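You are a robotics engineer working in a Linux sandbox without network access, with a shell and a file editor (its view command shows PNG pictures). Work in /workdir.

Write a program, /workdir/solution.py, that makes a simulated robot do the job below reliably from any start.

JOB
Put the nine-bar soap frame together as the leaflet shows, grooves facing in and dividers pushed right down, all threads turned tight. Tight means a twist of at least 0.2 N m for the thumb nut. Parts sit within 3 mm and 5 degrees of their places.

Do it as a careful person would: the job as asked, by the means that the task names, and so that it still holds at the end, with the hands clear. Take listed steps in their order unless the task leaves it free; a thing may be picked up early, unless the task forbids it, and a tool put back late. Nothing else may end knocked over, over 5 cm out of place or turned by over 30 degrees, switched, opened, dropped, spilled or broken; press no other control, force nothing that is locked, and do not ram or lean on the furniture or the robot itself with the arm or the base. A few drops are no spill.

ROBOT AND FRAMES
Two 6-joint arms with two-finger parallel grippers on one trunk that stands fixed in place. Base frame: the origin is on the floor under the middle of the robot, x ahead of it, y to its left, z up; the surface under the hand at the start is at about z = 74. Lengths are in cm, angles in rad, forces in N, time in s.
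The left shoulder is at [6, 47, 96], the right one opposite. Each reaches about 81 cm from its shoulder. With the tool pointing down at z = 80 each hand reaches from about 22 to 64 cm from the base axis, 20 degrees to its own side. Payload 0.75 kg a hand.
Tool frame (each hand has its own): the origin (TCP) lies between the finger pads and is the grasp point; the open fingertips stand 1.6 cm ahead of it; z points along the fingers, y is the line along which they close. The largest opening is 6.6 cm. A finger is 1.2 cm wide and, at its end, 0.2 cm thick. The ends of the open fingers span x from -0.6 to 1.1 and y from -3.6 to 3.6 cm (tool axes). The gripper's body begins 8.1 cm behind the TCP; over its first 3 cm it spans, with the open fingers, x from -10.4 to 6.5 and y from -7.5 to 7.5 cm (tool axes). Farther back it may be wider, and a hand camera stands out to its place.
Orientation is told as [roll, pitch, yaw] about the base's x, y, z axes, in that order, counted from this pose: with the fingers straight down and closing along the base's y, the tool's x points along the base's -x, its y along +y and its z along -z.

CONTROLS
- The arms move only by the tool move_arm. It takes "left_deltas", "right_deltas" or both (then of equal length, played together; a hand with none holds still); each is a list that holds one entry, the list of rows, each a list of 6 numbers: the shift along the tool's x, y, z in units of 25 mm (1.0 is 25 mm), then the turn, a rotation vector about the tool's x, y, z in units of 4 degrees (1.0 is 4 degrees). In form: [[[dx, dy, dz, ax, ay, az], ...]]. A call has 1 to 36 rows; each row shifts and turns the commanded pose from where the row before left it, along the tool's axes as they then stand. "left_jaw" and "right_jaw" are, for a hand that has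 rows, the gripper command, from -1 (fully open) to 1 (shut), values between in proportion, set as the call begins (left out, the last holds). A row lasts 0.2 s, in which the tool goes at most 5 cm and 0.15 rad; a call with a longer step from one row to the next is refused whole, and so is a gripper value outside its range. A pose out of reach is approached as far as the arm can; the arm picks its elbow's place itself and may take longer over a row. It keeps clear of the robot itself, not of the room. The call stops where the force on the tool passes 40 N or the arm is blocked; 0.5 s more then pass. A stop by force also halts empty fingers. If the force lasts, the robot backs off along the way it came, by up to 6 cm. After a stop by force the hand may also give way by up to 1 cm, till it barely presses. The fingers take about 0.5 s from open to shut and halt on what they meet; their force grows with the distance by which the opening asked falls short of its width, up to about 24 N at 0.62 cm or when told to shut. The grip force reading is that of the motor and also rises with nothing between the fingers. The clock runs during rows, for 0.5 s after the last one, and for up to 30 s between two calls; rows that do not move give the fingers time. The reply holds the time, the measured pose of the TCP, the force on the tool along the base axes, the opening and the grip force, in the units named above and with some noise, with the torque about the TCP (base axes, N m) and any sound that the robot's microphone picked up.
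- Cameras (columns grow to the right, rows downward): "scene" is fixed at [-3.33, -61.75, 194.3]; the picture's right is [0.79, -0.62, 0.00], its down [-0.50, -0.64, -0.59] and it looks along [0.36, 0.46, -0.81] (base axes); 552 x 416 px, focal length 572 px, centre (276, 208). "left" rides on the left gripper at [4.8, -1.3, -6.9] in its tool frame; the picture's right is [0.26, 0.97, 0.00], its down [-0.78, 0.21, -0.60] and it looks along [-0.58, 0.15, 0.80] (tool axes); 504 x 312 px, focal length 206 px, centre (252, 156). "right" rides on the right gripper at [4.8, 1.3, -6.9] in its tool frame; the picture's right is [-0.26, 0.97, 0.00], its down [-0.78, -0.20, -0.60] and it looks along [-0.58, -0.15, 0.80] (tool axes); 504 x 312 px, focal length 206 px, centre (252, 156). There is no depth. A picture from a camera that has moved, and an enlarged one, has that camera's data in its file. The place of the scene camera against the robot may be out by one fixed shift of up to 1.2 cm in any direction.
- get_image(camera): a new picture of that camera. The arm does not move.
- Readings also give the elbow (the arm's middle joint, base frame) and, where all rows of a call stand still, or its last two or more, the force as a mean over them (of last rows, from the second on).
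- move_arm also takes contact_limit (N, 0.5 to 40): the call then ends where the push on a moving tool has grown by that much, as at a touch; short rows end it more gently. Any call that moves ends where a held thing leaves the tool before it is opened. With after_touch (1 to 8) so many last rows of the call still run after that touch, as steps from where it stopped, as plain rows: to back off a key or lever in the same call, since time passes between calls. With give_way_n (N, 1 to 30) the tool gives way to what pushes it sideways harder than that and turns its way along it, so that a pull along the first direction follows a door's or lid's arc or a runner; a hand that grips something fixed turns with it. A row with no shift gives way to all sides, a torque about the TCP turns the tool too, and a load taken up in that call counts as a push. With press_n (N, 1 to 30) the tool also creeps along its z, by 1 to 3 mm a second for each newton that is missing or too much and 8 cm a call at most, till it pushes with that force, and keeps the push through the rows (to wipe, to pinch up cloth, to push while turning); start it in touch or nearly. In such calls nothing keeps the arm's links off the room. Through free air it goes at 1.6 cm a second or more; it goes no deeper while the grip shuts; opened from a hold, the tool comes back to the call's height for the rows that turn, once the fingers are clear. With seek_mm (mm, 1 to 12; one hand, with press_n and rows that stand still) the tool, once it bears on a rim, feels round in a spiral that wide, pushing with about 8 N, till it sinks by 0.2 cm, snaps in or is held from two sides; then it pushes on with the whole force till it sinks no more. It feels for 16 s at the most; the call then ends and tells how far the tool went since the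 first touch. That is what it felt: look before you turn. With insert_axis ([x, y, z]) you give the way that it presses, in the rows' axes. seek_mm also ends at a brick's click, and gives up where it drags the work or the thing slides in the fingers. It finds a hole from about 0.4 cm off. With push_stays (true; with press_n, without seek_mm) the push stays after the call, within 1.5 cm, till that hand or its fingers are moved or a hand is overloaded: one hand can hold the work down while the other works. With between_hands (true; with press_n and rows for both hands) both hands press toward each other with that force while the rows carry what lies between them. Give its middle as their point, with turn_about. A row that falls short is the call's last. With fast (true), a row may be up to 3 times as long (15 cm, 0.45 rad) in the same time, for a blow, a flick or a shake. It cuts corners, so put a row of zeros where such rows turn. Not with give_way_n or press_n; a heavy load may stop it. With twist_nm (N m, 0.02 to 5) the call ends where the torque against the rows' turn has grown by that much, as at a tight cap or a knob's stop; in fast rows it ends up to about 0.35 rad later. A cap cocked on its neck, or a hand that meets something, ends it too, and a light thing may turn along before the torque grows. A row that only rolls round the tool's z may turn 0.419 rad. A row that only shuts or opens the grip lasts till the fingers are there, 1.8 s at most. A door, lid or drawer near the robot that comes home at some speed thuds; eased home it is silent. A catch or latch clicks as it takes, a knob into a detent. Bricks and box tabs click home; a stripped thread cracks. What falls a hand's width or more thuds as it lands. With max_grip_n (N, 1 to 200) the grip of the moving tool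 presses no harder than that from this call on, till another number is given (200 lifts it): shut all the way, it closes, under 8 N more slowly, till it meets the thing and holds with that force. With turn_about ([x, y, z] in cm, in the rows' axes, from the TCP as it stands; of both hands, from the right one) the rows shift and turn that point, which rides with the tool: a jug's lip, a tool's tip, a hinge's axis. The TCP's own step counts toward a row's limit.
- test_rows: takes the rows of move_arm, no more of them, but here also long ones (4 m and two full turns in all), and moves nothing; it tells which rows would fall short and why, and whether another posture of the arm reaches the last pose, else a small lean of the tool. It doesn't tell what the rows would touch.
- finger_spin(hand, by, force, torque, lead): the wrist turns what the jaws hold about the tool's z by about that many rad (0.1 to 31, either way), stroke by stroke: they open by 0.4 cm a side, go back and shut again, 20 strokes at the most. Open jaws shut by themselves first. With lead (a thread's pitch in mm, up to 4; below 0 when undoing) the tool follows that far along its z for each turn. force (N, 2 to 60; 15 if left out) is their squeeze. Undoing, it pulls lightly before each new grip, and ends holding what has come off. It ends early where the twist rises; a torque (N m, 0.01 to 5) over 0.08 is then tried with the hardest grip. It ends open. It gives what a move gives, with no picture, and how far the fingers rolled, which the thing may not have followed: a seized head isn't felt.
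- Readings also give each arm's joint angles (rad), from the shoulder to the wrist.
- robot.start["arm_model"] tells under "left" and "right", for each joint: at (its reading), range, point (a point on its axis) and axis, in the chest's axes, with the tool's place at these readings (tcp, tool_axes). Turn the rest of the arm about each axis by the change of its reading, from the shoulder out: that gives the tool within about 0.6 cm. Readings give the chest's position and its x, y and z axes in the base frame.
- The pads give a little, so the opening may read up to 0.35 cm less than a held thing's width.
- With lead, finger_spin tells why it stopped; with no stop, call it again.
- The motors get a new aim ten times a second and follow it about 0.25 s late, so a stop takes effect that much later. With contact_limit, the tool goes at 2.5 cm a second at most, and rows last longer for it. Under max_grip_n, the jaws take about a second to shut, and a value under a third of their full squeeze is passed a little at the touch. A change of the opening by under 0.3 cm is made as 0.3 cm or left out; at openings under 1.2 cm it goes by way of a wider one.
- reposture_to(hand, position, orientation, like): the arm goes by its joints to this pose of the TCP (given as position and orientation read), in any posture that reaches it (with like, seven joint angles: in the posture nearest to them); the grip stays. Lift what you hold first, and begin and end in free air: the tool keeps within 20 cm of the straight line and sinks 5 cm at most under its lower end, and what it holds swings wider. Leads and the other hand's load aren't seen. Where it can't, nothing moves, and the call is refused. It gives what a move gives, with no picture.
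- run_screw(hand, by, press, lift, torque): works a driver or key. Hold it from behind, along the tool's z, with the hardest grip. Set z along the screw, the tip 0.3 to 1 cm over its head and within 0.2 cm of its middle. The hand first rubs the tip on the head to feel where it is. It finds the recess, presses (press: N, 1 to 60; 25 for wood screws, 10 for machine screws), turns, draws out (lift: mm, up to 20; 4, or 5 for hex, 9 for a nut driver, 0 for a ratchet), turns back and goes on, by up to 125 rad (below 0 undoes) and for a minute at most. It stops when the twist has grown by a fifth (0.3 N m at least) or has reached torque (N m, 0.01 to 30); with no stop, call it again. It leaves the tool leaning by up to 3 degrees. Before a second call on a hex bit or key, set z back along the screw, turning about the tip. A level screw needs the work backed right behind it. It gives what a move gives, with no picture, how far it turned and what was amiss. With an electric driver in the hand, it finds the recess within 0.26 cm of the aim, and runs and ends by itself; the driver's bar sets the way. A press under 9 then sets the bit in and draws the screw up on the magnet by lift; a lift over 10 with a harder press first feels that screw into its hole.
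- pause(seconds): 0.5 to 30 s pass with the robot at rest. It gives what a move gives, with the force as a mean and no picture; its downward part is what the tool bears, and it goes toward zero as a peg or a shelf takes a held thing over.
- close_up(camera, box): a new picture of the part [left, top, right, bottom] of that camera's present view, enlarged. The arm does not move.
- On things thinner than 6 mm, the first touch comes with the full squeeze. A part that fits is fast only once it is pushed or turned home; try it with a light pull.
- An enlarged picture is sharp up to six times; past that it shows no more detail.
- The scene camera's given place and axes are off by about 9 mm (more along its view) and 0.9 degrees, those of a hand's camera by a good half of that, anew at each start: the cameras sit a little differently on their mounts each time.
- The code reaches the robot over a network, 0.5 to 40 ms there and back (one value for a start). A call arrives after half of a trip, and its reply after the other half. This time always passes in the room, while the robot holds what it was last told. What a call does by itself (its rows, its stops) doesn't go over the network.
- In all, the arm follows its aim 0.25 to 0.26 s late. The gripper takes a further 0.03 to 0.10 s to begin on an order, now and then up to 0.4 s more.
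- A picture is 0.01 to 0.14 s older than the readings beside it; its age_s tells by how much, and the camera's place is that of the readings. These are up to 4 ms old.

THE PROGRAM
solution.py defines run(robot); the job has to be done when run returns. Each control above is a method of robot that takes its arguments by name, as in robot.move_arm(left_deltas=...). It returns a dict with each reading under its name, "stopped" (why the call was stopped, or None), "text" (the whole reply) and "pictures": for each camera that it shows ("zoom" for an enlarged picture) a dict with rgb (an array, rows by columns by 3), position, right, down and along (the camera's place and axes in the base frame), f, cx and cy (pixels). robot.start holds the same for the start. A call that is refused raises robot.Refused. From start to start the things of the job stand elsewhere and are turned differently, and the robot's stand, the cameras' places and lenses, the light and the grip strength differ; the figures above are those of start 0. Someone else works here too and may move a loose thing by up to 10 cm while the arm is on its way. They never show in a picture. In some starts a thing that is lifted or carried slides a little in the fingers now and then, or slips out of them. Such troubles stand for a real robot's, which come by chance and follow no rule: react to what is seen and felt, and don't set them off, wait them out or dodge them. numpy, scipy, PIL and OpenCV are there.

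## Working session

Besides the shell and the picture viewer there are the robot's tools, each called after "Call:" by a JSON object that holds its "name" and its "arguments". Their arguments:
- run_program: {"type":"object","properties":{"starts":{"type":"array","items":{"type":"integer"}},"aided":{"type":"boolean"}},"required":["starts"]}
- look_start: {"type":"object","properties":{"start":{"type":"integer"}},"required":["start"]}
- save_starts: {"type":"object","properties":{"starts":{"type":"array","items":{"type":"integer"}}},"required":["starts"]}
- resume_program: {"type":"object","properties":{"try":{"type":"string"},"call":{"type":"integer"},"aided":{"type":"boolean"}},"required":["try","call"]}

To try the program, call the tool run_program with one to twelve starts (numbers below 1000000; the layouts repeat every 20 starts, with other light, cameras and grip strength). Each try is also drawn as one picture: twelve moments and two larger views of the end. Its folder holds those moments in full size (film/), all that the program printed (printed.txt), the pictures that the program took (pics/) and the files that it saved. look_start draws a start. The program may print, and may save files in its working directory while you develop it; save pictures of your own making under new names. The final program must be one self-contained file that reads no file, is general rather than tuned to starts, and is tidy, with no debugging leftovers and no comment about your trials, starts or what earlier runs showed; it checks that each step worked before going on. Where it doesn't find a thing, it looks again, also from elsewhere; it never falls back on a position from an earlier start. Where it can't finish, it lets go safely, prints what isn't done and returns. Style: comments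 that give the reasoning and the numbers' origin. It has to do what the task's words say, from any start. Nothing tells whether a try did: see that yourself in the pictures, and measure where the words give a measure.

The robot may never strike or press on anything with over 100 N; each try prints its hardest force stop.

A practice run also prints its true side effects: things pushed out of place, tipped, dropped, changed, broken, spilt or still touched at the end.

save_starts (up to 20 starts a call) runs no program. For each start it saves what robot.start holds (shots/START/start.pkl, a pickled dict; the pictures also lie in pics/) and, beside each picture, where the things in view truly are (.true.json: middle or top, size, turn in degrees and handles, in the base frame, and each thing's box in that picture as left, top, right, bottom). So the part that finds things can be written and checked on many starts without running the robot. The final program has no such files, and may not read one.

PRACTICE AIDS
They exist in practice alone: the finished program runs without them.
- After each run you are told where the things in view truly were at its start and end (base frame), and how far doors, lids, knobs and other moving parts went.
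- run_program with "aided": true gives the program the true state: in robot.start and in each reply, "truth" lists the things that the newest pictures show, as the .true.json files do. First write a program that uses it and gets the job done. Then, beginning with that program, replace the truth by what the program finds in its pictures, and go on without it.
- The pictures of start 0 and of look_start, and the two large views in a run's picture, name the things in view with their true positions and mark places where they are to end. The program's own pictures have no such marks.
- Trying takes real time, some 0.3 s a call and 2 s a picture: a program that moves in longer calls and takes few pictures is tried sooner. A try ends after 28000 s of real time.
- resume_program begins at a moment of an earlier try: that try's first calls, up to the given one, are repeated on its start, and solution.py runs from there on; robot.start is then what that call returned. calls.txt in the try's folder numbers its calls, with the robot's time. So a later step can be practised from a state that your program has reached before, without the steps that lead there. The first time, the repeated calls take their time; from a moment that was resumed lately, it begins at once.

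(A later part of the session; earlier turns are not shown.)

```bash
cd /workdir && ls && wc -l src/* && cat build.sh resume.sh
```

```text
G.pkl
__pycache__
armerr.pkl
build.sh
cams5.pkl
cams5b.pkl
contrasts.npy
dev.py
devhook.py
dist.py
dry.py
ev.py
exp.py
explib.py
explib2.py
kin.py
lg.sh
mont.py
o1.txt
o2.txt
off.py
off_old.py
old
ov.py
pics
resume.sh
runs
shots
sn.py
snap.py
snaps
solution.py
src
start0
stitch.py
sub.py
t1.py
t10.py
t11.py
t12.py
t13.py
t2.py
t2b.py
t3.py
t4.py
t5.py
t6.py
t7.py
t8.py
t9.py
view
    76 src/a_geom.py
   250 src/b_model.py
   448 src/c_vision.py
   200 src/d_arm.py
   265 src/e_cell.py
   383 src/f_find.py
    94 src/g_grasp.py
   344 src/h_hands.py
   582 src/i_job.py
  2642 total
#!/bin/sh
# build.sh [extra files]: src modules plus the given files -> solution.py
cat src/[a-y]_*.py "$@" > solution.py && python3 -m py_compile solution.py
#!/bin/sh
# resume.sh RUNDIR CALL [extra files]: build a solution that goes on from that checkpoint
f=$(printf "%s/ck%04d.bin" "$1" "$2"); shift; shift
echo "RESUME='$(base64 -w0 $f)'" > /tmp/resume_data.py
./build.sh devhook.py "$@" /tmp/resume_data.py
```

```bash
cd /workdir && cat src/a_geom.py src/b_model.py
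```

```text
import collections
import contextlib
import copy
import itertools

import cv2
import numpy as np
from scipy.ndimage import map_coordinates
from scipy.spatial.transform import Rotation

# ---------------------------------------------------------------------------------------------
# Poses: 4 x 4 matrices, lengths in cm, angles in rad
# ---------------------------------------------------------------------------------------------

DEG = np.pi / 180
X, Y, Z = np.eye(3)


def turn(vector):
    return cv2.Rodrigues(np.array(vector, float))[0]


def turn_of(matrix):
    return Rotation.from_matrix(matrix).as_rotvec()


def pose(position=(0, 0, 0), rotation=np.eye(3)):
    T = np.eye(4)
    T[:3, :3], T[:3, 3] = rotation, position
    return T


def flat(x, y, z, yaw=0.0):
    return pose((x, y, z), turn(Z * yaw))


def inverse(T):
    return pose(-T[:3, :3].T @ T[:3, 3], T[:3, :3].T)


def apply(T, points):
    return np.asarray(points, float) @ T[:3, :3].T + T[:3, 3]


def step_pose(step):
    return pose(step[:3], turn(step[3:]))


def step_between(A, B):
    """Shift and turn that lead from pose A to pose B, in A's axes."""
    T = inverse(A) @ B
    return np.r_[T[:3, 3], turn_of(T[:3, :3])]


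def shifted(T, shift):
    return pose(T[:3, 3] + shift, T[:3, :3])


def yaw_of(T):
    return np.arctan2(T[1, 0], T[0, 0])


def wrap(angle, period=2 * np.pi):
    return (angle + period / 2) % period - period / 2


def unit(vector):
    return vector / np.linalg.norm(vector)


def cost_of(option):
    """Options are tuples that begin with their cost or their merit."""
    return option[0]


norm = np.linalg.norm


# ---------------------------------------------------------------------------------------------
# Models of the things. Each is a few convex solids; its origin is the middle of its foot,
# x runs along it and z up.
# ---------------------------------------------------------------------------------------------

TABLE_Z = 74.0
TABLE, WHITE, BROWN, YELLOW, RACK, BLUE, PINK, GROOVE, BLACK, STEEL, HOLE, FINGER, VOID, HIDDEN = range(14)


class Solid:
    """The convex body between two matching rings of corners."""

    def __init__(self, first, second, tint):
        first, second = np.array(first, float), np.array(second, float)
        n = len(first)
        self.tint = tint
        self.corners = np.vstack([first, second])
        ring = [(i, (i + 1) % n) for i in range(n)]
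        self.edges = np.array(ring + [(a + n, b + n) for a, b in ring] + [(i, i + n) for i in range(n)])
        caps = [np.cross(r[1] - r[0], r[2] - r[0]) for r in (first, second)]
        normals = np.vstack([np.cross(np.roll(first, -1, 0) - first, second - first)] + caps)
        points = np.vstack([first, first[0], second[0]])
        outward = np.sign(np.sum(normals * (points - self.corners.mean(0)), axis=1))
        self.normals = normals * (outward / norm(normals, axis=1))[:, None]
        self.offsets = np.sum(self.normals * points, axis=1)


def prism(outline, axis, low, high, tint):
    """A convex outline, given in the two other axes, drawn out along one axis."""
    return Solid(*(np.insert(np.array(outline, float), axis, level, axis=1) for level in (low, high)), tint)


def oblong(xs, ys, z):
    return [(xs[0], ys[0], z), (xs[1], ys[0], z), (xs[1], ys[1], z), (xs[0], ys[1], z)]


def box(xs, ys, zs, tint):
    return Solid(oblong(xs, ys, zs[0]), oblong(xs, ys, zs[1]), tint)


def disc(x, y, radius, zs, tint, sides=20):
    angles = np.arange(sides) * 2 * np.pi / sides
    return prism(np.c_[x + radius * np.cos(angles), y + radius * np.sin(angles)], 2, zs[0], zs[1], tint)


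def span(half):
    return -half, half


G = dict(plate=1.6, floor=2.0, floor_x=9.85, floor_y=7.45, plate_x=13.5, plate_y=10.5,
         post_in=11.09, post_out=12.5, post_y0=6.31, post_y1=9.35, top=6.2, lead=0.15, lead_h=0.4,
         wing_x=8.7, wing_in=8.67, wing_out=9.35, wing_top=6.2, wlead=0.15, wlead_h=0.4,
         stud_x=11.8, stud_y=8.05, stud_r=0.3, stud_top=8.8, stud_c=0.05,
         side_l=11.0, side_g=3.35, end_l=7.45, end_g=2.55, wall_t=0.55, wall_h=4.6, groove=0.21, groove_y=0.15,
         flare=0.16, flare_h=0.3, end_c=0.12, end_ch=0.25, side_c=0.12, side_ch=0.25,
         long_l=10.25, long_g=3.35, cross_l=7.85, cross_g=2.55, div_t=0.15, div_h=4.2, slot=0.21, slot_h=2.05,
         sflare=0.17, sflare_h=0.28, div_c=0.19, div_ch=0.3,
         bar_l=13.0, bar_w=1.0, bar_h=1.2, hole_x=11.8, hole_r=0.4, nut_r=1.35, nut_h=1.6, nut_hole=0.33,
         board=0.8, rail_x=7.0, rail_y0=-3.55, rail_y1=10.5, brail_x=7.0, brail_w=0.58, brail_y0=-11.8, brail_y1=-4.45,
         rail_w=0.58, rail_top=2.2, srail_x=5.2, lrack_x=13.5, srack_x=10, rack_y=12.5,
         f_z=1.52, f_x0=-0.11, f_x1=0.88, f_t=0.158, f_r0=-1.09, f_r1=1.41, f_rt=1.42, f_y=-0.013, f_ry=0.258)


def base_solids():
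    g = G
    solids = [box(span(g['plate_x']), span(g['plate_y']), (0, g['plate']), WHITE),
              box(span(g['floor_x']), span(g['floor_y']), (g['plate'], g['floor']), WHITE)]
    for sx, sy in itertools.product((1, -1), repeat=2):
        post = [(g['post_in'], g['plate']), (g['post_out'], g['plate']), (g['post_out'], g['top']),
                (g['post_in'] + g['lead'], g['top']), (g['post_in'], g['top'] - g['lead_h'])]
        wing = [(g['wing_in'], g['plate']), (g['wing_out'], g['plate']), (g['wing_out'], g['wing_top']),
                (g['wing_in'] + g['wlead'], g['wing_top']), (g['wing_in'], g['wing_top'] - g['wlead_h'])]
        solids += [prism(np.array(post) * (sx, 1), 1, sy * g['post_y0'], sy * g['post_y1'], BROWN),
                   prism(np.array(wing) * (sy, 1), 0, sx * g['wing_x'], sx * g['post_in'], BROWN),
                   disc(sx * g['stud_x'], sy * g['stud_y'], g['stud_r'], (g['top'], g['stud_top'] - g['stud_c']), STEEL)]
    return solids


def wall_solids(half, groove_at, c, ch):
    """A side or an end: a back plate and three panels with the grooves between them, facing +y."""
    g = G
    h, w, f, fh = g['wall_h'], g['groove'], g['flare'], g['flare_h']
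    back = [(-half + c, 0), (half - c, 0), (half, ch), (half, h), (-half, h), (-half, ch)]
    a, b = groove_at - w, groove_at + w
    middle = [(-a, 0), (a, 0), (a, h - fh), (a - f, h), (-a + f, h), (-a, h - fh)]
    outer = np.array([(b, 0), (half - c, 0), (half, ch), (half, h), (b + f, h), (b, h - fh)])
    return [prism(back, 1, -g['wall_t'], g['groove_y'], YELLOW)] + [
        prism(panel, 1, g['groove_y'], g['wall_t'], YELLOW) for panel in (middle, outer, outer * (-1, 1))] + [
        box((k * a, k * b), (g['groove_y'], g['wall_t'] - 0.002), (0.002, h - fh), GROOVE) for k in (1, -1)]


def divider_solids(half, slot_at, slots_up, tint):
    g = G
    h, m, f, fh, c, ch = g['div_h'], g['slot_h'], g['sflare'], g['sflare_h'], g['div_c'], g['div_ch']
    a, b = slot_at - g['slot'], slot_at + g['slot']
    if slots_up:
        strip = [(-half + c, 0), (half - c, 0), (half, ch), (half, m), (-half, m), (-half, ch)]
        middle = [(-a, m), (a, m), (a, h - fh), (a - f, h), (-a + f, h), (-a, h - fh)]
        outer = np.array([(b, m), (half, m), (half, h), (b + f, h), (b, h - fh)])
    else:
        strip = [(-half, m), (half, m), (half, h), (-half, h)]
        middle = [(-a, m), (a, m), (a, fh), (a - f, 0), (-a + f, 0), (-a, fh)]
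        outer = np.array([(b, m), (half, m), (half, ch), (half - c, 0), (b + f, 0), (b, fh)])
    return [prism(part, 1, -g['div_t'], g['div_t'], tint) for part in (strip, middle, outer, outer * (-1, 1))]


def bar_solids():
    g = G
    return [box(span(g['bar_l']), span(g['bar_w']), (0, g['bar_h']), BROWN)] + [
        disc(x, 0, g['hole_r'], (-0.002, g['bar_h'] + 0.002), HOLE, 12) for x in span(g['hole_x'])]


def nut_solids():
    g = G
    return [disc(0, 0, g['nut_r'], (0.57, g['nut_h']), BLACK, 12), disc(0, 0, 0.6, (0, 0.57), YELLOW, 12),
            disc(0, 0, g['nut_hole'], (-0.002, g['nut_h'] + 0.002), HOLE, 12)]


def rack_solids(half, rail_at, for_bars):
    g = G
    solids = [box(span(half), span(g['rack_y']), (0, g['board']), RACK)]
    for x in span(rail_at):
        solids.append(box((x - g['rail_w'], x + g['rail_w']), (g['rail_y0'], g['rail_y1']), (g['board'], g['rail_top']), HIDDEN))
    for x in span(g['brail_x']) if for_bars else ():
        solids.append(box((x - g['brail_w'], x + g['brail_w']), (g['brail_y0'], g['brail_y1']), (g['board'], 1.6), HIDDEN))
    return solids


def finger_solids(side):
    g = G
    def level(z):
        k = (g['f_z'] - z) / 2.75
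        mix = lambda a, b: g[a] + k * (g[b] - g[a])
        return oblong((mix('f_x0', 'f_r0'), mix('f_x1', 'f_r1')), (side * mix('f_y', 'f_ry'), side * mix('f_t', 'f_rt')), z)
    rings = [level(-1.23)] + [oblong(xs, side * np.array(ys), z) for xs, ys, z in (
        ((-2.05, 2.0), (0.45, 2.25), -3.45), ((-2.65, 2.85), (0.55, 2.45), -4.75), ((-2.65, 3.05), (0.55, 2.45), -7.7))]
    return [Solid(level(g['f_z']), level(-1.23), FINGER)] + [Solid(a, b, HIDDEN) for a, b in zip(rings, rings[1:])]


def gripper_solids():
    """The gripper's body as the task gives it, and the wrist behind it."""
    return [box((-10.4, 6.5), span(7.5), (-11.1, -8.1), HIDDEN), box((-10.4, 6.5), span(4.5), (-15.0, -11.1), HIDDEN),
            box(span(3.5), span(4.0), (-23.0, -15.0), HIDDEN)]


def make_solids():
    g = G
    return {'base': base_solids(),
            'side': wall_solids(g['side_l'], g['side_g'], g['side_c'], g['side_ch']),
            'end': wall_solids(g['end_l'], g['end_g'], g['end_c'], g['end_ch']),
            'long divider': divider_solids(g['long_l'], g['long_g'], True, BLUE),
            'cross divider': divider_solids(g['cross_l'], g['cross_g'], False, PINK),
            'bar': bar_solids(), 'nut': nut_solids(),
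            'long rack': rack_solids(g['lrack_x'], g['rail_x'], True),
            'short rack': rack_solids(g['srack_x'], g['srail_x'], False),
            'finger+': finger_solids(1), 'finger-': finger_solids(-1), 'hand': gripper_solids(),
            'leaflet': [box((0, 30), span(25), (0, 30), HIDDEN)],
            'link': [box(span(4.0), span(5.0), (-4.0, 34.0), HIDDEN)],
            'turret': [disc(0, 0, 8.0, (-12.0, 4.0), HIDDEN, 8)],
            'platform': [box((-10, 18.2), span(61), (70, 84), VOID)],
            'room': [box((-60, 0), (side * 62, side * 100), (0, 130), HIDDEN) for side in (1, -1)],
            'floor': [box((-150, 0), span(150), (-1, 0.001), VOID)]}


class Shape:
    """A model's solids, with their planes and points along their edges gathered for distance tests."""

    def __init__(self, solids):
        self.solids = solids
        self.normals = np.vstack([solid.normals for solid in solids])
        self.offsets = np.concatenate([solid.offsets for solid in solids])
        self.firsts = np.cumsum([0] + [len(solid.offsets) for solid in solids[:-1]])
        points = np.vstack([np.linspace(a, b, min(int(norm(b - a) / 0.7) + 2, 60))
                            for solid in solids for a, b in solid.corners[solid.edges]])
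        self.points = points[np.unique(np.round(points / 0.2), axis=0, return_index=True)[1]]
        self.low, self.high = points.min(0), points.max(0)
        self.middle, self.size = (self.low + self.high) / 2, self.high - self.low
        self.corners = np.array(list(itertools.product(*zip(self.low, self.high))))

    def distance(self, points, enough):
        near = points[np.all((points > self.low - enough) & (points < self.high + enough), axis=1)]
        if not len(near):
            return enough
        return min(np.maximum.reduceat(near @ self.normals.T - self.offsets, self.firsts, axis=1).min(), enough)


SHAPES = {kind: Shape(solids) for kind, solids in make_solids().items()}


class Body:
    """A thing, a hand or a camera, with its pose in the frame of whatever carries it."""

    def __init__(self, kind, local=np.eye(4), parent=None):
        self.kind, self.local, self.parent = kind, local, parent
        self.shape = SHAPES.get(kind)

    @property
    def T(self):
        return self.local if self.parent is None else self.parent.T @ self.local

    @property
    def at(self):
        return self.T[:3, 3]

    @property
    def middle(self):
        return apply(self.T, self.shape.middle)

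    @property
    def corners(self):
        return apply(self.T, self.shape.corners)

    def put(self, T):
        self.local = T if self.parent is None else inverse(self.parent.T) @ T

    def hand_to(self, parent):
        T = self.T
        self.parent = parent
        self.put(T)

    def chain(self):
        return [self] + (self.parent.chain() if self.parent else [])

    def state(self):
        return self.local

    def restate(self, state, step):
        self.local = state @ step_pose(step)

    def twists(self):
        """Shift and turn, in its own axes, for a unit of each of the six numbers that place it."""
        return np.eye(6)


def gap(movers, obstacles, table=False, enough=5.0):
    """The least distance between two sets of bodies, below 0 where they overlap, and enough at the most."""
    least = enough
    placed = [(body.shape, body.T, body.middle) for body in obstacles]
    for mover in movers:
        own, T, middle = mover.shape, mover.T, mover.middle
        if table:
            least = min(least, apply(T, own.points)[:, 2].min() - TABLE_Z)
        for shape, U, other_middle in placed:
            if norm(middle - other_middle) < (norm(own.size) + norm(shape.size)) / 2 + least:
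                between = inverse(U) @ T
                least = min(least, shape.distance(apply(between, own.points), max(least, 0)),
                            own.distance(apply(inverse(between), shape.points), max(least, 0)))
    return least
```

```bash
cd /workdir && cat src/c_vision.py
```

```text
# ---------------------------------------------------------------------------------------------
# Seeing: the models' edges are drawn into each picture and pulled onto the picture's edges
# ---------------------------------------------------------------------------------------------

# Look of each material on a level face: log brightness, log red/green, log blue/green.
LOOKS = np.array([
    (5.20, 0.08, -0.18),    # table
    (5.45, 0.00, 0.00),     # white
    (4.65, 0.27, -0.28),    # brown
    (5.00, 0.15, -0.47),    # yellow
    (4.90, 0.16, -0.29),    # rack
    (5.00, -0.27, 0.19),    # blue
    (5.05, 0.55, 0.14),     # pink
    (4.30, 0.19, -0.55),    # groove
    (4.30, -0.02, 0.03),    # black
    (4.90, 0.00, 0.00),     # steel
    (3.40, 0.20, -0.20),    # hole
    (3.70, 0.02, -0.02),    # finger
    (4.30, 0.04, -0.08),    # void: the floor and the robot's platform, of any brightness
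    (3.70, 0.00, 0.00)])    # hidden
UPRIGHT_SHADE = np.array([-0.55, 0.06, -0.12])      # an upright face is darker, and tinged by the table
LOOK_SPREAD = np.array([0.35, 0.06, 0.08])
GAMMA = 2.0
TINGE = 0.3
REVERSED = 0.5


def look_of(rgb):
    """Brightness and hue as logarithms, so that exposure and cast drop out of any difference."""
    logs = np.log(rgb + 8.0)
    return np.stack([np.log(rgb.mean(-1) + 8.0), logs[..., 0] - logs[..., 1], logs[..., 2] - logs[..., 1]], -1)


def sample(image, points):
    points = points.astype(np.float32)
    return cv2.remap(image, points[..., 0], points[..., 1], cv2.INTER_LINEAR, borderMode=cv2.BORDER_REPLICATE)


@contextlib.contextmanager
def posed(stance):
    """For a while, the arms' models stand as they did for an earlier picture, or as they are planned to."""
    now = [(arm, arm.q, arm.width) for arm, _, _ in stance]
    for arm, q, width in stance:
        arm.stand(q, width)
    try:
        yield
    finally:
        for arm, q, width in now:
            arm.stand(q, width)


def in_turn(views):
    """Goes through pictures, or their marks, with the arms' models standing as they did for each."""
    for view in views:
        with posed(view.stance):
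            yield view


class View:
    """One picture, plain or enlarged, and the camera (x right, y down, z along) that took it."""

    def __init__(self, picture, camera, stance=()):
        self.camera, self.stance = camera, stance
        self.rgb = np.asarray(picture['rgb'], np.float32)
        self.f = picture['f']
        self.centre = np.array([picture['cx'], picture['cy']]) - 0.5
        self.size = np.array(self.rgb.shape[1::-1])
        self.blurred = {}

    def looks(self, blur):
        sigma = round(1.2 * blur) / 2
        if sigma not in self.blurred:
            self.blurred[sigma] = look_of(cv2.GaussianBlur(self.rgb, (0, 0), sigma))
        return self.blurred[sigma]

    def halved(self):
        half = copy.copy(self)
        half.size, half.f, half.centre = self.size // 2, self.f / 2, (self.centre - 0.5) / 2
        even = self.rgb[:2 * half.size[1], :2 * half.size[0]]
        half.rgb = cv2.resize(even, tuple(half.size), interpolation=cv2.INTER_AREA)
        return half

    def pixels(self, in_camera):
        return self.f * in_camera[..., :2] / np.maximum(in_camera[..., 2:], 1e-3) + self.centre

    def project(self, points):
        return self.pixels(apply(inverse(self.camera.T), points))

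    def rays(self, pixels):
        flat_part = (np.asarray(pixels, float) - self.centre) / self.f
        return np.concatenate([flat_part, np.ones_like(flat_part[..., :1])], -1)

    def on_level(self, pixels, z):
        T = self.camera.T
        rays = self.rays(pixels) @ T[:3, :3].T
        return T[:3, 3] + rays * ((z - T[2, 3]) / np.minimum(rays[..., 2:], -1e-3))

    def inside(self, pixels, margin=0):
        return np.all((pixels >= margin) & (pixels <= self.size - 1 - margin), axis=-1)

    def cast(self, pixels, bodies):
        """Depth, material and face normal (camera axes) of what the models show at these pixels."""
        to_camera = inverse(self.camera.T)
        rays = self.rays(pixels)
        up = to_camera[:3, 2]
        depth = (TABLE_Z - self.camera.at[2]) / np.minimum(rays @ up, -1e-3)
        tint, normal = np.full(len(rays), TABLE), np.tile(up, (len(rays), 1))
        low, high = pixels.min(0), pixels.max(0)
        for body in bodies:
            T = to_camera @ body.T
            for solid in body.shape.solids:
                corners = apply(T, solid.corners)
                if corners[:, 2].max() < 0.5:
                    continue
                near = np.arange(len(rays))
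                if corners[:, 2].min() > 0.5:
                    drawn = self.pixels(corners)
                    a, b = drawn.min(0), drawn.max(0)
                    if (a > high).any() or (b < low).any():
                        continue
                    near = np.flatnonzero((pixels[:, 0] >= a[0]) & (pixels[:, 0] <= b[0])
                                          & (pixels[:, 1] >= a[1]) & (pixels[:, 1] <= b[1]))
                normals = solid.normals @ T[:3, :3].T
                slope = rays[near] @ normals.T
                t = (solid.offsets + normals @ T[:3, 3]) / np.where(np.abs(slope) < 1e-9, 1e-9, slope)
                entries = np.where(slope < 0, t, -1e9)
                entry, leave = entries.max(1, initial=-1e9), np.where(slope >= 0, t, 1e9).min(1, initial=1e9)
                hit = (entry < leave) & (entry > 0.5) & (entry < depth[near])
                if hit.any():
                    depth[near[hit]], tint[near[hit]] = entry[hit], solid.tint
                    normal[near[hit]] = normals[entries[hit].argmax(1)]
        return depth, tint, normal


class Marks:
    """Points on the visible edges of some bodies in one view, with the contrast expected there."""

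    def __init__(self, view, bodies, scene, spacing=6.0):
        self.view, self.stance, self.bodies = view, view.stance, list(bodies)
        to_camera = inverse(view.camera.T)
        found = [self.spread(k, to_camera @ body.T, spacing) for k, body in enumerate(self.bodies)]
        self.owner, self.local, self.points, along, self.edge = (np.concatenate(column) for column in zip(*found))
        self.count = len(self.owner)
        if not self.count:
            return
        pixels = view.pixels(self.points)
        tangent = view.pixels(self.points + 0.01 * along) - pixels
        tangent /= norm(tangent, axis=1, keepdims=True) + 1e-12
        self.normal = tangent[:, ::-1] * (1, -1)
        # Rays just beside a point tell whether it is seen; rays farther out, what lies either side.
        beside = pixels + np.array([-0.05, 0.05, -1.8, 1.8])[:, None, None] * self.normal
        depth, tint, face = (a.reshape(4, self.count, *a.shape[1:]) for a in view.cast(beside.reshape(-1, 2), scene))
        gap = depth[:2] - self.points[:, 2]
        seen = (gap.min(0) > -0.08) & (np.abs(gap).min(0) < 0.08)
        bent = np.sum(face[0] * face[1], axis=1) < 0.8
        real = (tint[0] != tint[1]) | bent | (np.abs(gap).max(0) > 0.25)
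        clean = (tint[0] == tint[2]) & (tint[1] == tint[3]) & (tint != HIDDEN).all(0)
        clean &= (np.sum(face[:2] * face[2:], axis=2) > 0.8).all(0) | (tint[0] != tint[1])
        upright = (1 - np.clip(face[2:] @ to_camera[:3, 2], 0, 1)) * (tint[2:] < STEEL)
        looks = LOOKS[tint[2:]] + UPRIGHT_SHADE * upright[..., None]
        self.contrast, self.crease = looks[1] - looks[0], tint[2] == tint[3]
        # Where an upright face meets something else, each tinges the other, and the step in hue is smaller.
        self.contrast[:, 1:] *= 1 - TINGE * upright.max(0)[:, None] * ~self.crease[:, None]
        # The hue of something nearly black tells little.
        dark = np.clip(np.exp(4.9 - looks[..., :1].min(0)), 1.0, 3.5)
        self.spreads = LOOK_SPREAD * dark ** (0.2, 1.0, 1.0)
        self.spreads[(tint[2:] == VOID).any(0), 0] *= 3
        # A face that is seen at less than 15 degrees mirrors its surroundings, and its edges show only half the time.
        grazing = np.abs(np.sum(face[2:] * self.points, axis=2)).min(0) / norm(self.points, axis=1)
        self.plain = np.interp(grazing, (0.2, 0.35), (0.3, 1.0))
        keep = seen & real & clean & (norm(self.contrast / self.spreads, axis=1) > 0.9)
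        for name in ('owner', 'local', 'points', 'normal', 'contrast', 'spreads', 'crease', 'plain', 'edge'):
            setattr(self, name, getattr(self, name)[keep])
        self.count = int(keep.sum())

    def spread(self, index, T, spacing):
        view, solids = self.view, self.bodies[index].shape.solids
        ends = np.concatenate([solid.corners[solid.edges] for solid in solids])
        in_camera = apply(T, ends)
        depth = np.maximum(in_camera[..., 2].mean(1), 3.0)
        length = norm(ends[:, 1] - ends[:, 0], axis=1) * view.f / depth
        counts = np.where(length > 1.0, np.clip(np.round(length / spacing), 1, 300), 0).astype(int)
        edge = np.repeat(np.arange(len(ends)), counts)
        part = ((np.arange(len(edge)) - np.repeat(np.cumsum(counts) - counts, counts) + 0.5) / counts[edge])[:, None]
        local = ends[edge, 0] * (1 - part) + ends[edge, 1] * part
        points = apply(T, local)
        ok = (points[:, 2] > 1.5) & view.inside(view.pixels(points), 4)
        # The fingers' model is true only as their own hand's camera sees them.
        ok &= solids[0].tint != FINGER or self.bodies[index].parent is view.camera.parent
        along = (in_camera[:, 1] - in_camera[:, 0])[edge[ok]]
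        return np.full(ok.sum(), index), local[ok], points[ok], along, edge[ok] + 1000 * index

    def world(self):
        points = np.empty_like(self.local)
        for k, body in enumerate(self.bodies):
            points[self.owner == k] = apply(body.T, self.local[self.owner == k])
        return points

    def likeness(self, contrast):
        """0 to 1: how well a measured contrast agrees with the expected one, in kind and in size."""
        expected, measured = (self.contrast / self.spreads)[:, None], contrast / self.spreads[:, None]
        share = np.sum(measured * expected, -1) / np.sum(expected ** 2, -1)
        # Shade may deepen a step in brightness, and blur may wash out half of a step in hue.
        light = np.maximum(np.abs(measured[..., 0] - 1.3 * expected[..., 0]) - 0.6 * np.abs(expected[..., 0]), 0)
        hue, own = measured[..., 1:], expected[..., 1:]
        depth = np.clip(np.sum(hue * own, -1) / (np.sum(own ** 2, -1) + 1e-6), 0.5, 1.4)
        miss = light ** 2 + np.sum((hue - depth[..., None] * own) ** 2, -1) / (1 + 0.03 * np.sum(own ** 2, -1))
        return np.clip(share / 0.4, 0, 1) / (1 + (miss / 3.0) ** 2)

    def search(self, reach):
        """Look across each mark, reach pixels either way, for the few edges that could be its own."""
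        self.origin = self.view.project(self.world())
        limit = np.broadcast_to(reach, self.count)[:, None] + 0.5
        steps = np.arange(-int(limit.max()) - 3, int(limit.max()) + 4)
        line = self.origin[:, None] + steps[None, :, None] * self.normal[:, None]
        tangent = (self.normal[:, ::-1] * (-1, 1))[:, None]
        colours = sum(sample(self.view.rgb, line + k * tangent) for k in (-1.3, 0, 1.3)) / 3
        # The lens blurs the light itself, so an edge lies midway only with the gamma taken out.
        light = 255 * (colours / 255) ** GAMMA
        slope = norm(light[:, 2:] - light[:, :-2], axis=2)
        before, here, after = slope[:, :-2], slope[:, 1:-1], slope[:, 2:]
        looks = look_of(colours)
        # Where the picture is nearly black on both sides, a missing edge says little as well.
        self.weight = self.plain * np.clip(colours[:, np.abs(steps) <= 3].mean(-1).max(1) / 60, 0.3, 1)
        contrast = looks[:, 4:] - looks[:, :-4]
        merit = self.likeness(contrast)
        # Light from the white base can make an upright face brighter than the top.
        merit = np.maximum(merit, REVERSED * self.crease[:, None] * self.likeness(-contrast))
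        merit *= (here >= before) & (here > after) & self.view.inside(line[:, 2:-2], 2) & (np.abs(steps[2:-2]) <= limit)
        # A shadow's border is soft: it spreads its change over more pixels than a real edge.
        sharp = here / (norm(light[:, 4:] - light[:, :-4], axis=2) + 2.0)
        merit *= np.clip((sharp - 0.3) / 0.3, 0, 1)
        place = steps[2:-2] + 0.5 * (before - after) / np.minimum(before - 2 * here + after, -1e-6)
        best = np.argsort(-merit, axis=1)[:, :4]
        self.places, self.merits = np.take_along_axis(place, best, 1), np.take_along_axis(merit, best, 1)

    def misses(self, width):
        """Distance from each mark to its most likely edge, and the trust in that pairing."""
        now = np.sum((self.view.project(self.world()) - self.origin) * self.normal, axis=1)
        miss = self.places - now[:, None]
        trust = self.merits / (1 + (miss / np.reshape(width, (-1, 1))) ** 2) ** 2
        best = trust.argmax(1)[:, None]
        miss, top = np.take_along_axis(miss, best, 1)[:, 0], np.take_along_axis(trust, best, 1)[:, 0]
        return miss, top * top / (trust.sum(1) + 1e-9)

    def errors(self):
        """Error in pixels shared by the marks of one edge: 0.4 in the picture, 0.2 mm in the model."""
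        return np.hypot(0.4, 0.02 * self.view.f / self.points[:, 2])

    def hits(self):
        miss, trust = self.misses(3 * self.errors())
        return (np.abs(miss) < 2.5 * self.errors()) & (trust > 0.12)

    def pulls(self):
        """How far each mark moves across its edge for a shift along each of the base frame's axes."""
        C = self.view.camera.T
        p = apply(inverse(C), self.world())
        return np.c_[self.normal, -np.sum(self.normal * p[:, :2], axis=1) / p[:, 2]] * self.view.f / p[:, 2:] @ C[:3, :3].T

    def slopes(self, free):
        """How far each mark moves across its edge for each of the numbers that place the free bodies."""
        points, across = self.world(), self.pulls()
        chains, camera_chain = [body.chain() for body in self.bodies], self.view.camera.chain()
        J = np.zeros((self.count, 6 * len(free)))
        for k, body in enumerate(free):
            sign = np.array([body in chain for chain in chains], float)[self.owner] - (body in camera_chain)
            if sign.any():
                T = body.T
                moment = np.cross(points - T[:3, 3], across)
                J[:, 6 * k:6 * k + 6] = sign[:, None] * np.c_[across @ T[:3, :3], moment @ T[:3, :3]] @ body.twists()
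        return J


class Support(collections.namedtuple('Support', 'share weakest count')):
    """The share of a thing's marks that lie on an edge, that share in its worst direction, and the number of marks."""

    @property
    def worth(self):
        return min(self.share, self.weakest + 0.15)


def support(marked, group):
    """How well a group of bodies fits. One that has slid along itself still fits with most marks, but not in that direction."""
    rows = [np.zeros((0, 5))]
    for marks in marked:
        own = np.isin(marks.owner, [k for k, body in enumerate(marks.bodies) if body in group])
        rows.append(np.c_[marks.hit, marks.weight, marks.pull @ group[0].T[:3, :3]][own])
    hits, weight, pulls = np.split(np.vstack(rows), (1, 2), axis=1)
    by_axis = weight * np.minimum(4 * pulls ** 2 / np.sum(pulls ** 2, axis=1, keepdims=True), 1)
    weakest = np.min((np.sum(hits * by_axis, axis=0) + 3) / (by_axis.sum(0) + 4))
    return Support(np.sum(hits * weight) / max(weight.sum(), 1), weakest, len(hits))


def pair_up(marked, A, beam=80):
    """Decides which edge belongs to which mark, by a beam search; A holds the marks' moves per sigma.

    Each guess takes the marks in turn, pairs them with an edge or with none, and narrows its estimate.
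    """
    places, merits, errors, crowd = (np.concatenate(column) for column in zip(*(
        (marks.places, marks.merits, marks.errors(), np.bincount(marks.owner)[marks.owner] * np.bincount(marks.edge)[marks.edge])
        for marks in marked)))
    chosen = np.flatnonzero(merits[:, 0] > 0.1)
    if len(chosen) < 4:
        return np.zeros(A.shape[1])
    shuffle = np.random.default_rng(0)
    chosen = chosen[np.argsort(shuffle.exponential(size=len(chosen)) * np.sqrt(crowd[chosen]))[:60 + 50 * len(marked)]]
    squares, axes = np.linalg.eigh(A[chosen].T @ A[chosen])
    sizes, axes = np.sqrt(np.abs(squares[::-1])), axes.T[::-1]
    n = int(np.clip(np.sum(sizes > 1.0), 1, 18))
    means, spreads, scores = np.zeros((1, n)), np.eye(n)[None], np.zeros(1)
    key = shuffle.integers(1, 10 ** 9, n)
    for i, a in zip(chosen, A[chosen] @ axes[:n].T):
        gain = spreads @ a
        variance = gain @ a + (1.5 * errors[i]) ** 2 + 0.02 ** 2 * (a @ a)
        miss = places[i] - (means @ a)[:, None]
        # Odds against a chance edge (one in 30 pixels); one mark in three may show no edge at all.
        odds = 8.0 * merits[i] * np.exp(-0.5 * miss ** 2 / variance[:, None]) / np.sqrt(variance)[:, None]
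        options = (scores[:, None] + np.log(np.c_[odds + 1e-9, np.full(len(means), 0.33)])).ravel()
        order = np.argsort(-options)[:3 * beam]
        parent, pick = np.divmod(order[options[order] > options.max() - 14], odds.shape[1] + 1)
        paired = (pick < odds.shape[1]) / variance[parent]
        moved = means[parent] + gain[parent] * (paired * miss[parent, np.minimum(pick, odds.shape[1] - 1)])[:, None]
        cells = np.round(moved * sizes[:n] / np.sqrt(len(chosen)) / 1.5).astype(np.int64) @ key
        keep = np.sort(np.unique(cells, return_index=True)[1])[:beam]
        parent, g = parent[keep], gain[parent[keep]]
        spreads = spreads[parent] - g[:, :, None] * g[:, None] * paired[keep, None, None]
        means, scores = moved[keep], options[order[keep]]
    return means[0] @ axes[:n]


def doubt(shift, angle):
    """Standard deviations of a pose along and about its own axes, from cm and degrees."""
    return np.maximum(np.r_[np.broadcast_to(shift, 3), np.broadcast_to(angle, 3) * DEG], 1e-4)


class Belief:
    """A Kalman filter over the poses of all things, arms and cameras; each picture is one update."""

    def __init__(self):
        self.bodies, self.P = [], np.zeros((0, 0))

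    def part(self, body):
        k = 6 * self.bodies.index(body)
        return slice(k, k + 6)

    def doubt(self, body):
        return np.sqrt(np.diag(self.P)[self.part(body)])

    def loosen(self, body, doubts, kept=1.0, frame=None):
        """Adds doubt, told in the body's axes or in another frame's; of the old doubt the share kept stays."""
        if body not in self.bodies:
            self.bodies.append(body)
            self.P = np.pad(self.P, (0, 6))
        root = np.diag(doubts)
        if frame is not None:
            T = inverse(body.T) @ frame
            R = T[:3, :3]
            root = np.block([[R, np.cross(T[:3, 3], R.T).T], [0 * R, R]]) @ root
        part = self.part(body)
        self.P[part] *= kept
        self.P[:, part] *= kept
        self.P[part, part] += root @ root.T

    def reset(self, body, doubts, frame=None):
        self.loosen(body, doubts, 0.0, frame)

    def forget(self, body):
        part = self.part(body)
        self.P = np.delete(np.delete(self.P, part, 0), part, 1)
        self.bodies.remove(body)

    def saved(self):
        return [body.state() for body in self.bodies], self.P.copy()

    def restore(self, saved):
        self.step_from(saved[0], np.zeros(len(self.P)))
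        self.P = saved[1].copy()

    def step_from(self, states, step):
        for body, state, own in zip(self.bodies, states, step.reshape(-1, 6)):
            body.restate(state, own)

    def update(self, views, bodies, scene):
        """Fits the bodies to some pictures at once. Gives the marks of each picture that shows any."""
        states, P = self.saved()
        variances, axes = np.linalg.eigh(P)
        root = axes * np.sqrt(np.maximum(variances, 1e-12))
        scales, marked, moves = {}, [], []
        for view in in_turn(views if bodies else ()):
            marks, coarse, scale = Marks(view, bodies, scene), view, 1
            reach = np.percentile(3 * norm(marks.slopes(self.bodies) @ root, axis=1), 80) if marks.count >= 6 else 0
            while reach > 36 * scale and scale < 4:
                coarse, scale = coarse.halved(), 2 * scale
            marks = Marks(coarse, bodies, scene, 4.0) if scale > 1 else marks
            if reach and marks.count:
                moves.append(marks.slopes(self.bodies) @ root)
                marks.search(np.clip(3.3 * norm(moves[-1], axis=1) + 2, 3, 45))
                scales[view], marked = scale, marked + [marks]
        if not marked:
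            return []
        sigmas = pair_up(marked, np.vstack(moves))
        self.step_from(states, root @ sigmas)
        # Then least squares, with a window round each mark that narrows from round to round.
        for rounds in (((2.0, 2.0), (1.0, 1.5)), ((2.5, 0), (2.0, 0), (2.0, 0))):
            marked = [Marks(view, bodies, scene) for view in in_turn(scales)]
            marked = [marks for marks in marked if marks.count]
            for marks in in_turn(marked):
                marks.search(np.maximum(1.5 * np.dot(rounds[0], (1, scales[marks.view])), 3 * marks.errors()))
            for window in rounds:
                H, pull = np.eye(len(P)), 0.0
                for marks in in_turn(marked):
                    width, errors = np.dot(window, (1, scales[marks.view])), marks.errors()
                    miss, trust = marks.misses(width * np.maximum(errors, 0.5))
                    A = marks.slopes(self.bodies) @ root
                    # An edge tells two things, where its two ends are, however many marks it bears.
                    weight = trust / (0.5 ** 2 + errors ** 2 * np.maximum(np.bincount(marks.edge, trust)[marks.edge] / 2, 1))
                    H, pull = H + A.T @ (A * weight[:, None]), pull + A.T @ (weight * (miss + A @ sigmas))
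                sigmas = np.linalg.solve(H, pull + 0 * sigmas)
                self.step_from(states, root @ sigmas)
        self.P = root @ np.linalg.solve(H, root.T)
        for marks in in_turn(marked):
            marks.hit, marks.pull = marks.hits(), marks.pulls()
        return marked


def step_merits(view, bodies, scene, mover, steps, blur):
    """Tries many steps of a mover that carries the bodies. Gives each step's summed merit, and the number of marks."""
    marks = Marks(view, bodies, scene, spacing=max(5.0, 2.0 * blur))
    if not marks.count:
        return np.zeros(len(steps)), 0
    looks = view.looks(blur)
    local, to_camera = apply(inverse(mover.T), marks.world()), inverse(view.camera.T) @ mover.T
    rotations = Rotation.from_rotvec(steps[:, 3:]).as_matrix()
    across, merits = 1.3 * blur * marks.normal[:, None], []
    for k in range(0, len(steps), 1000):
        moved = local @ rotations[k:k + 1000].transpose(0, 2, 1) + steps[k:k + 1000, None, :3]
        pixels = view.pixels(apply(to_camera, moved)).transpose(1, 0, 2)
        merit = marks.likeness(sample(looks, pixels + across) - sample(looks, pixels - across))
        merits.append(np.sum(np.where(view.inside(pixels), merit, 0.4), axis=0))
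    return np.concatenate(merits), marks.count


def grid(*ranges):
    """All steps of a six-axis grid; each range is (limit, pitch), or 0 for an axis that is held."""
    axes = [np.arange(-round(r[0] / r[1]), round(r[0] / r[1]) + 1) * r[1] if r else [0.0] for r in ranges]
    return np.stack(np.meshgrid(*axes, indexing='ij'), -1).reshape(-1, 6)
```

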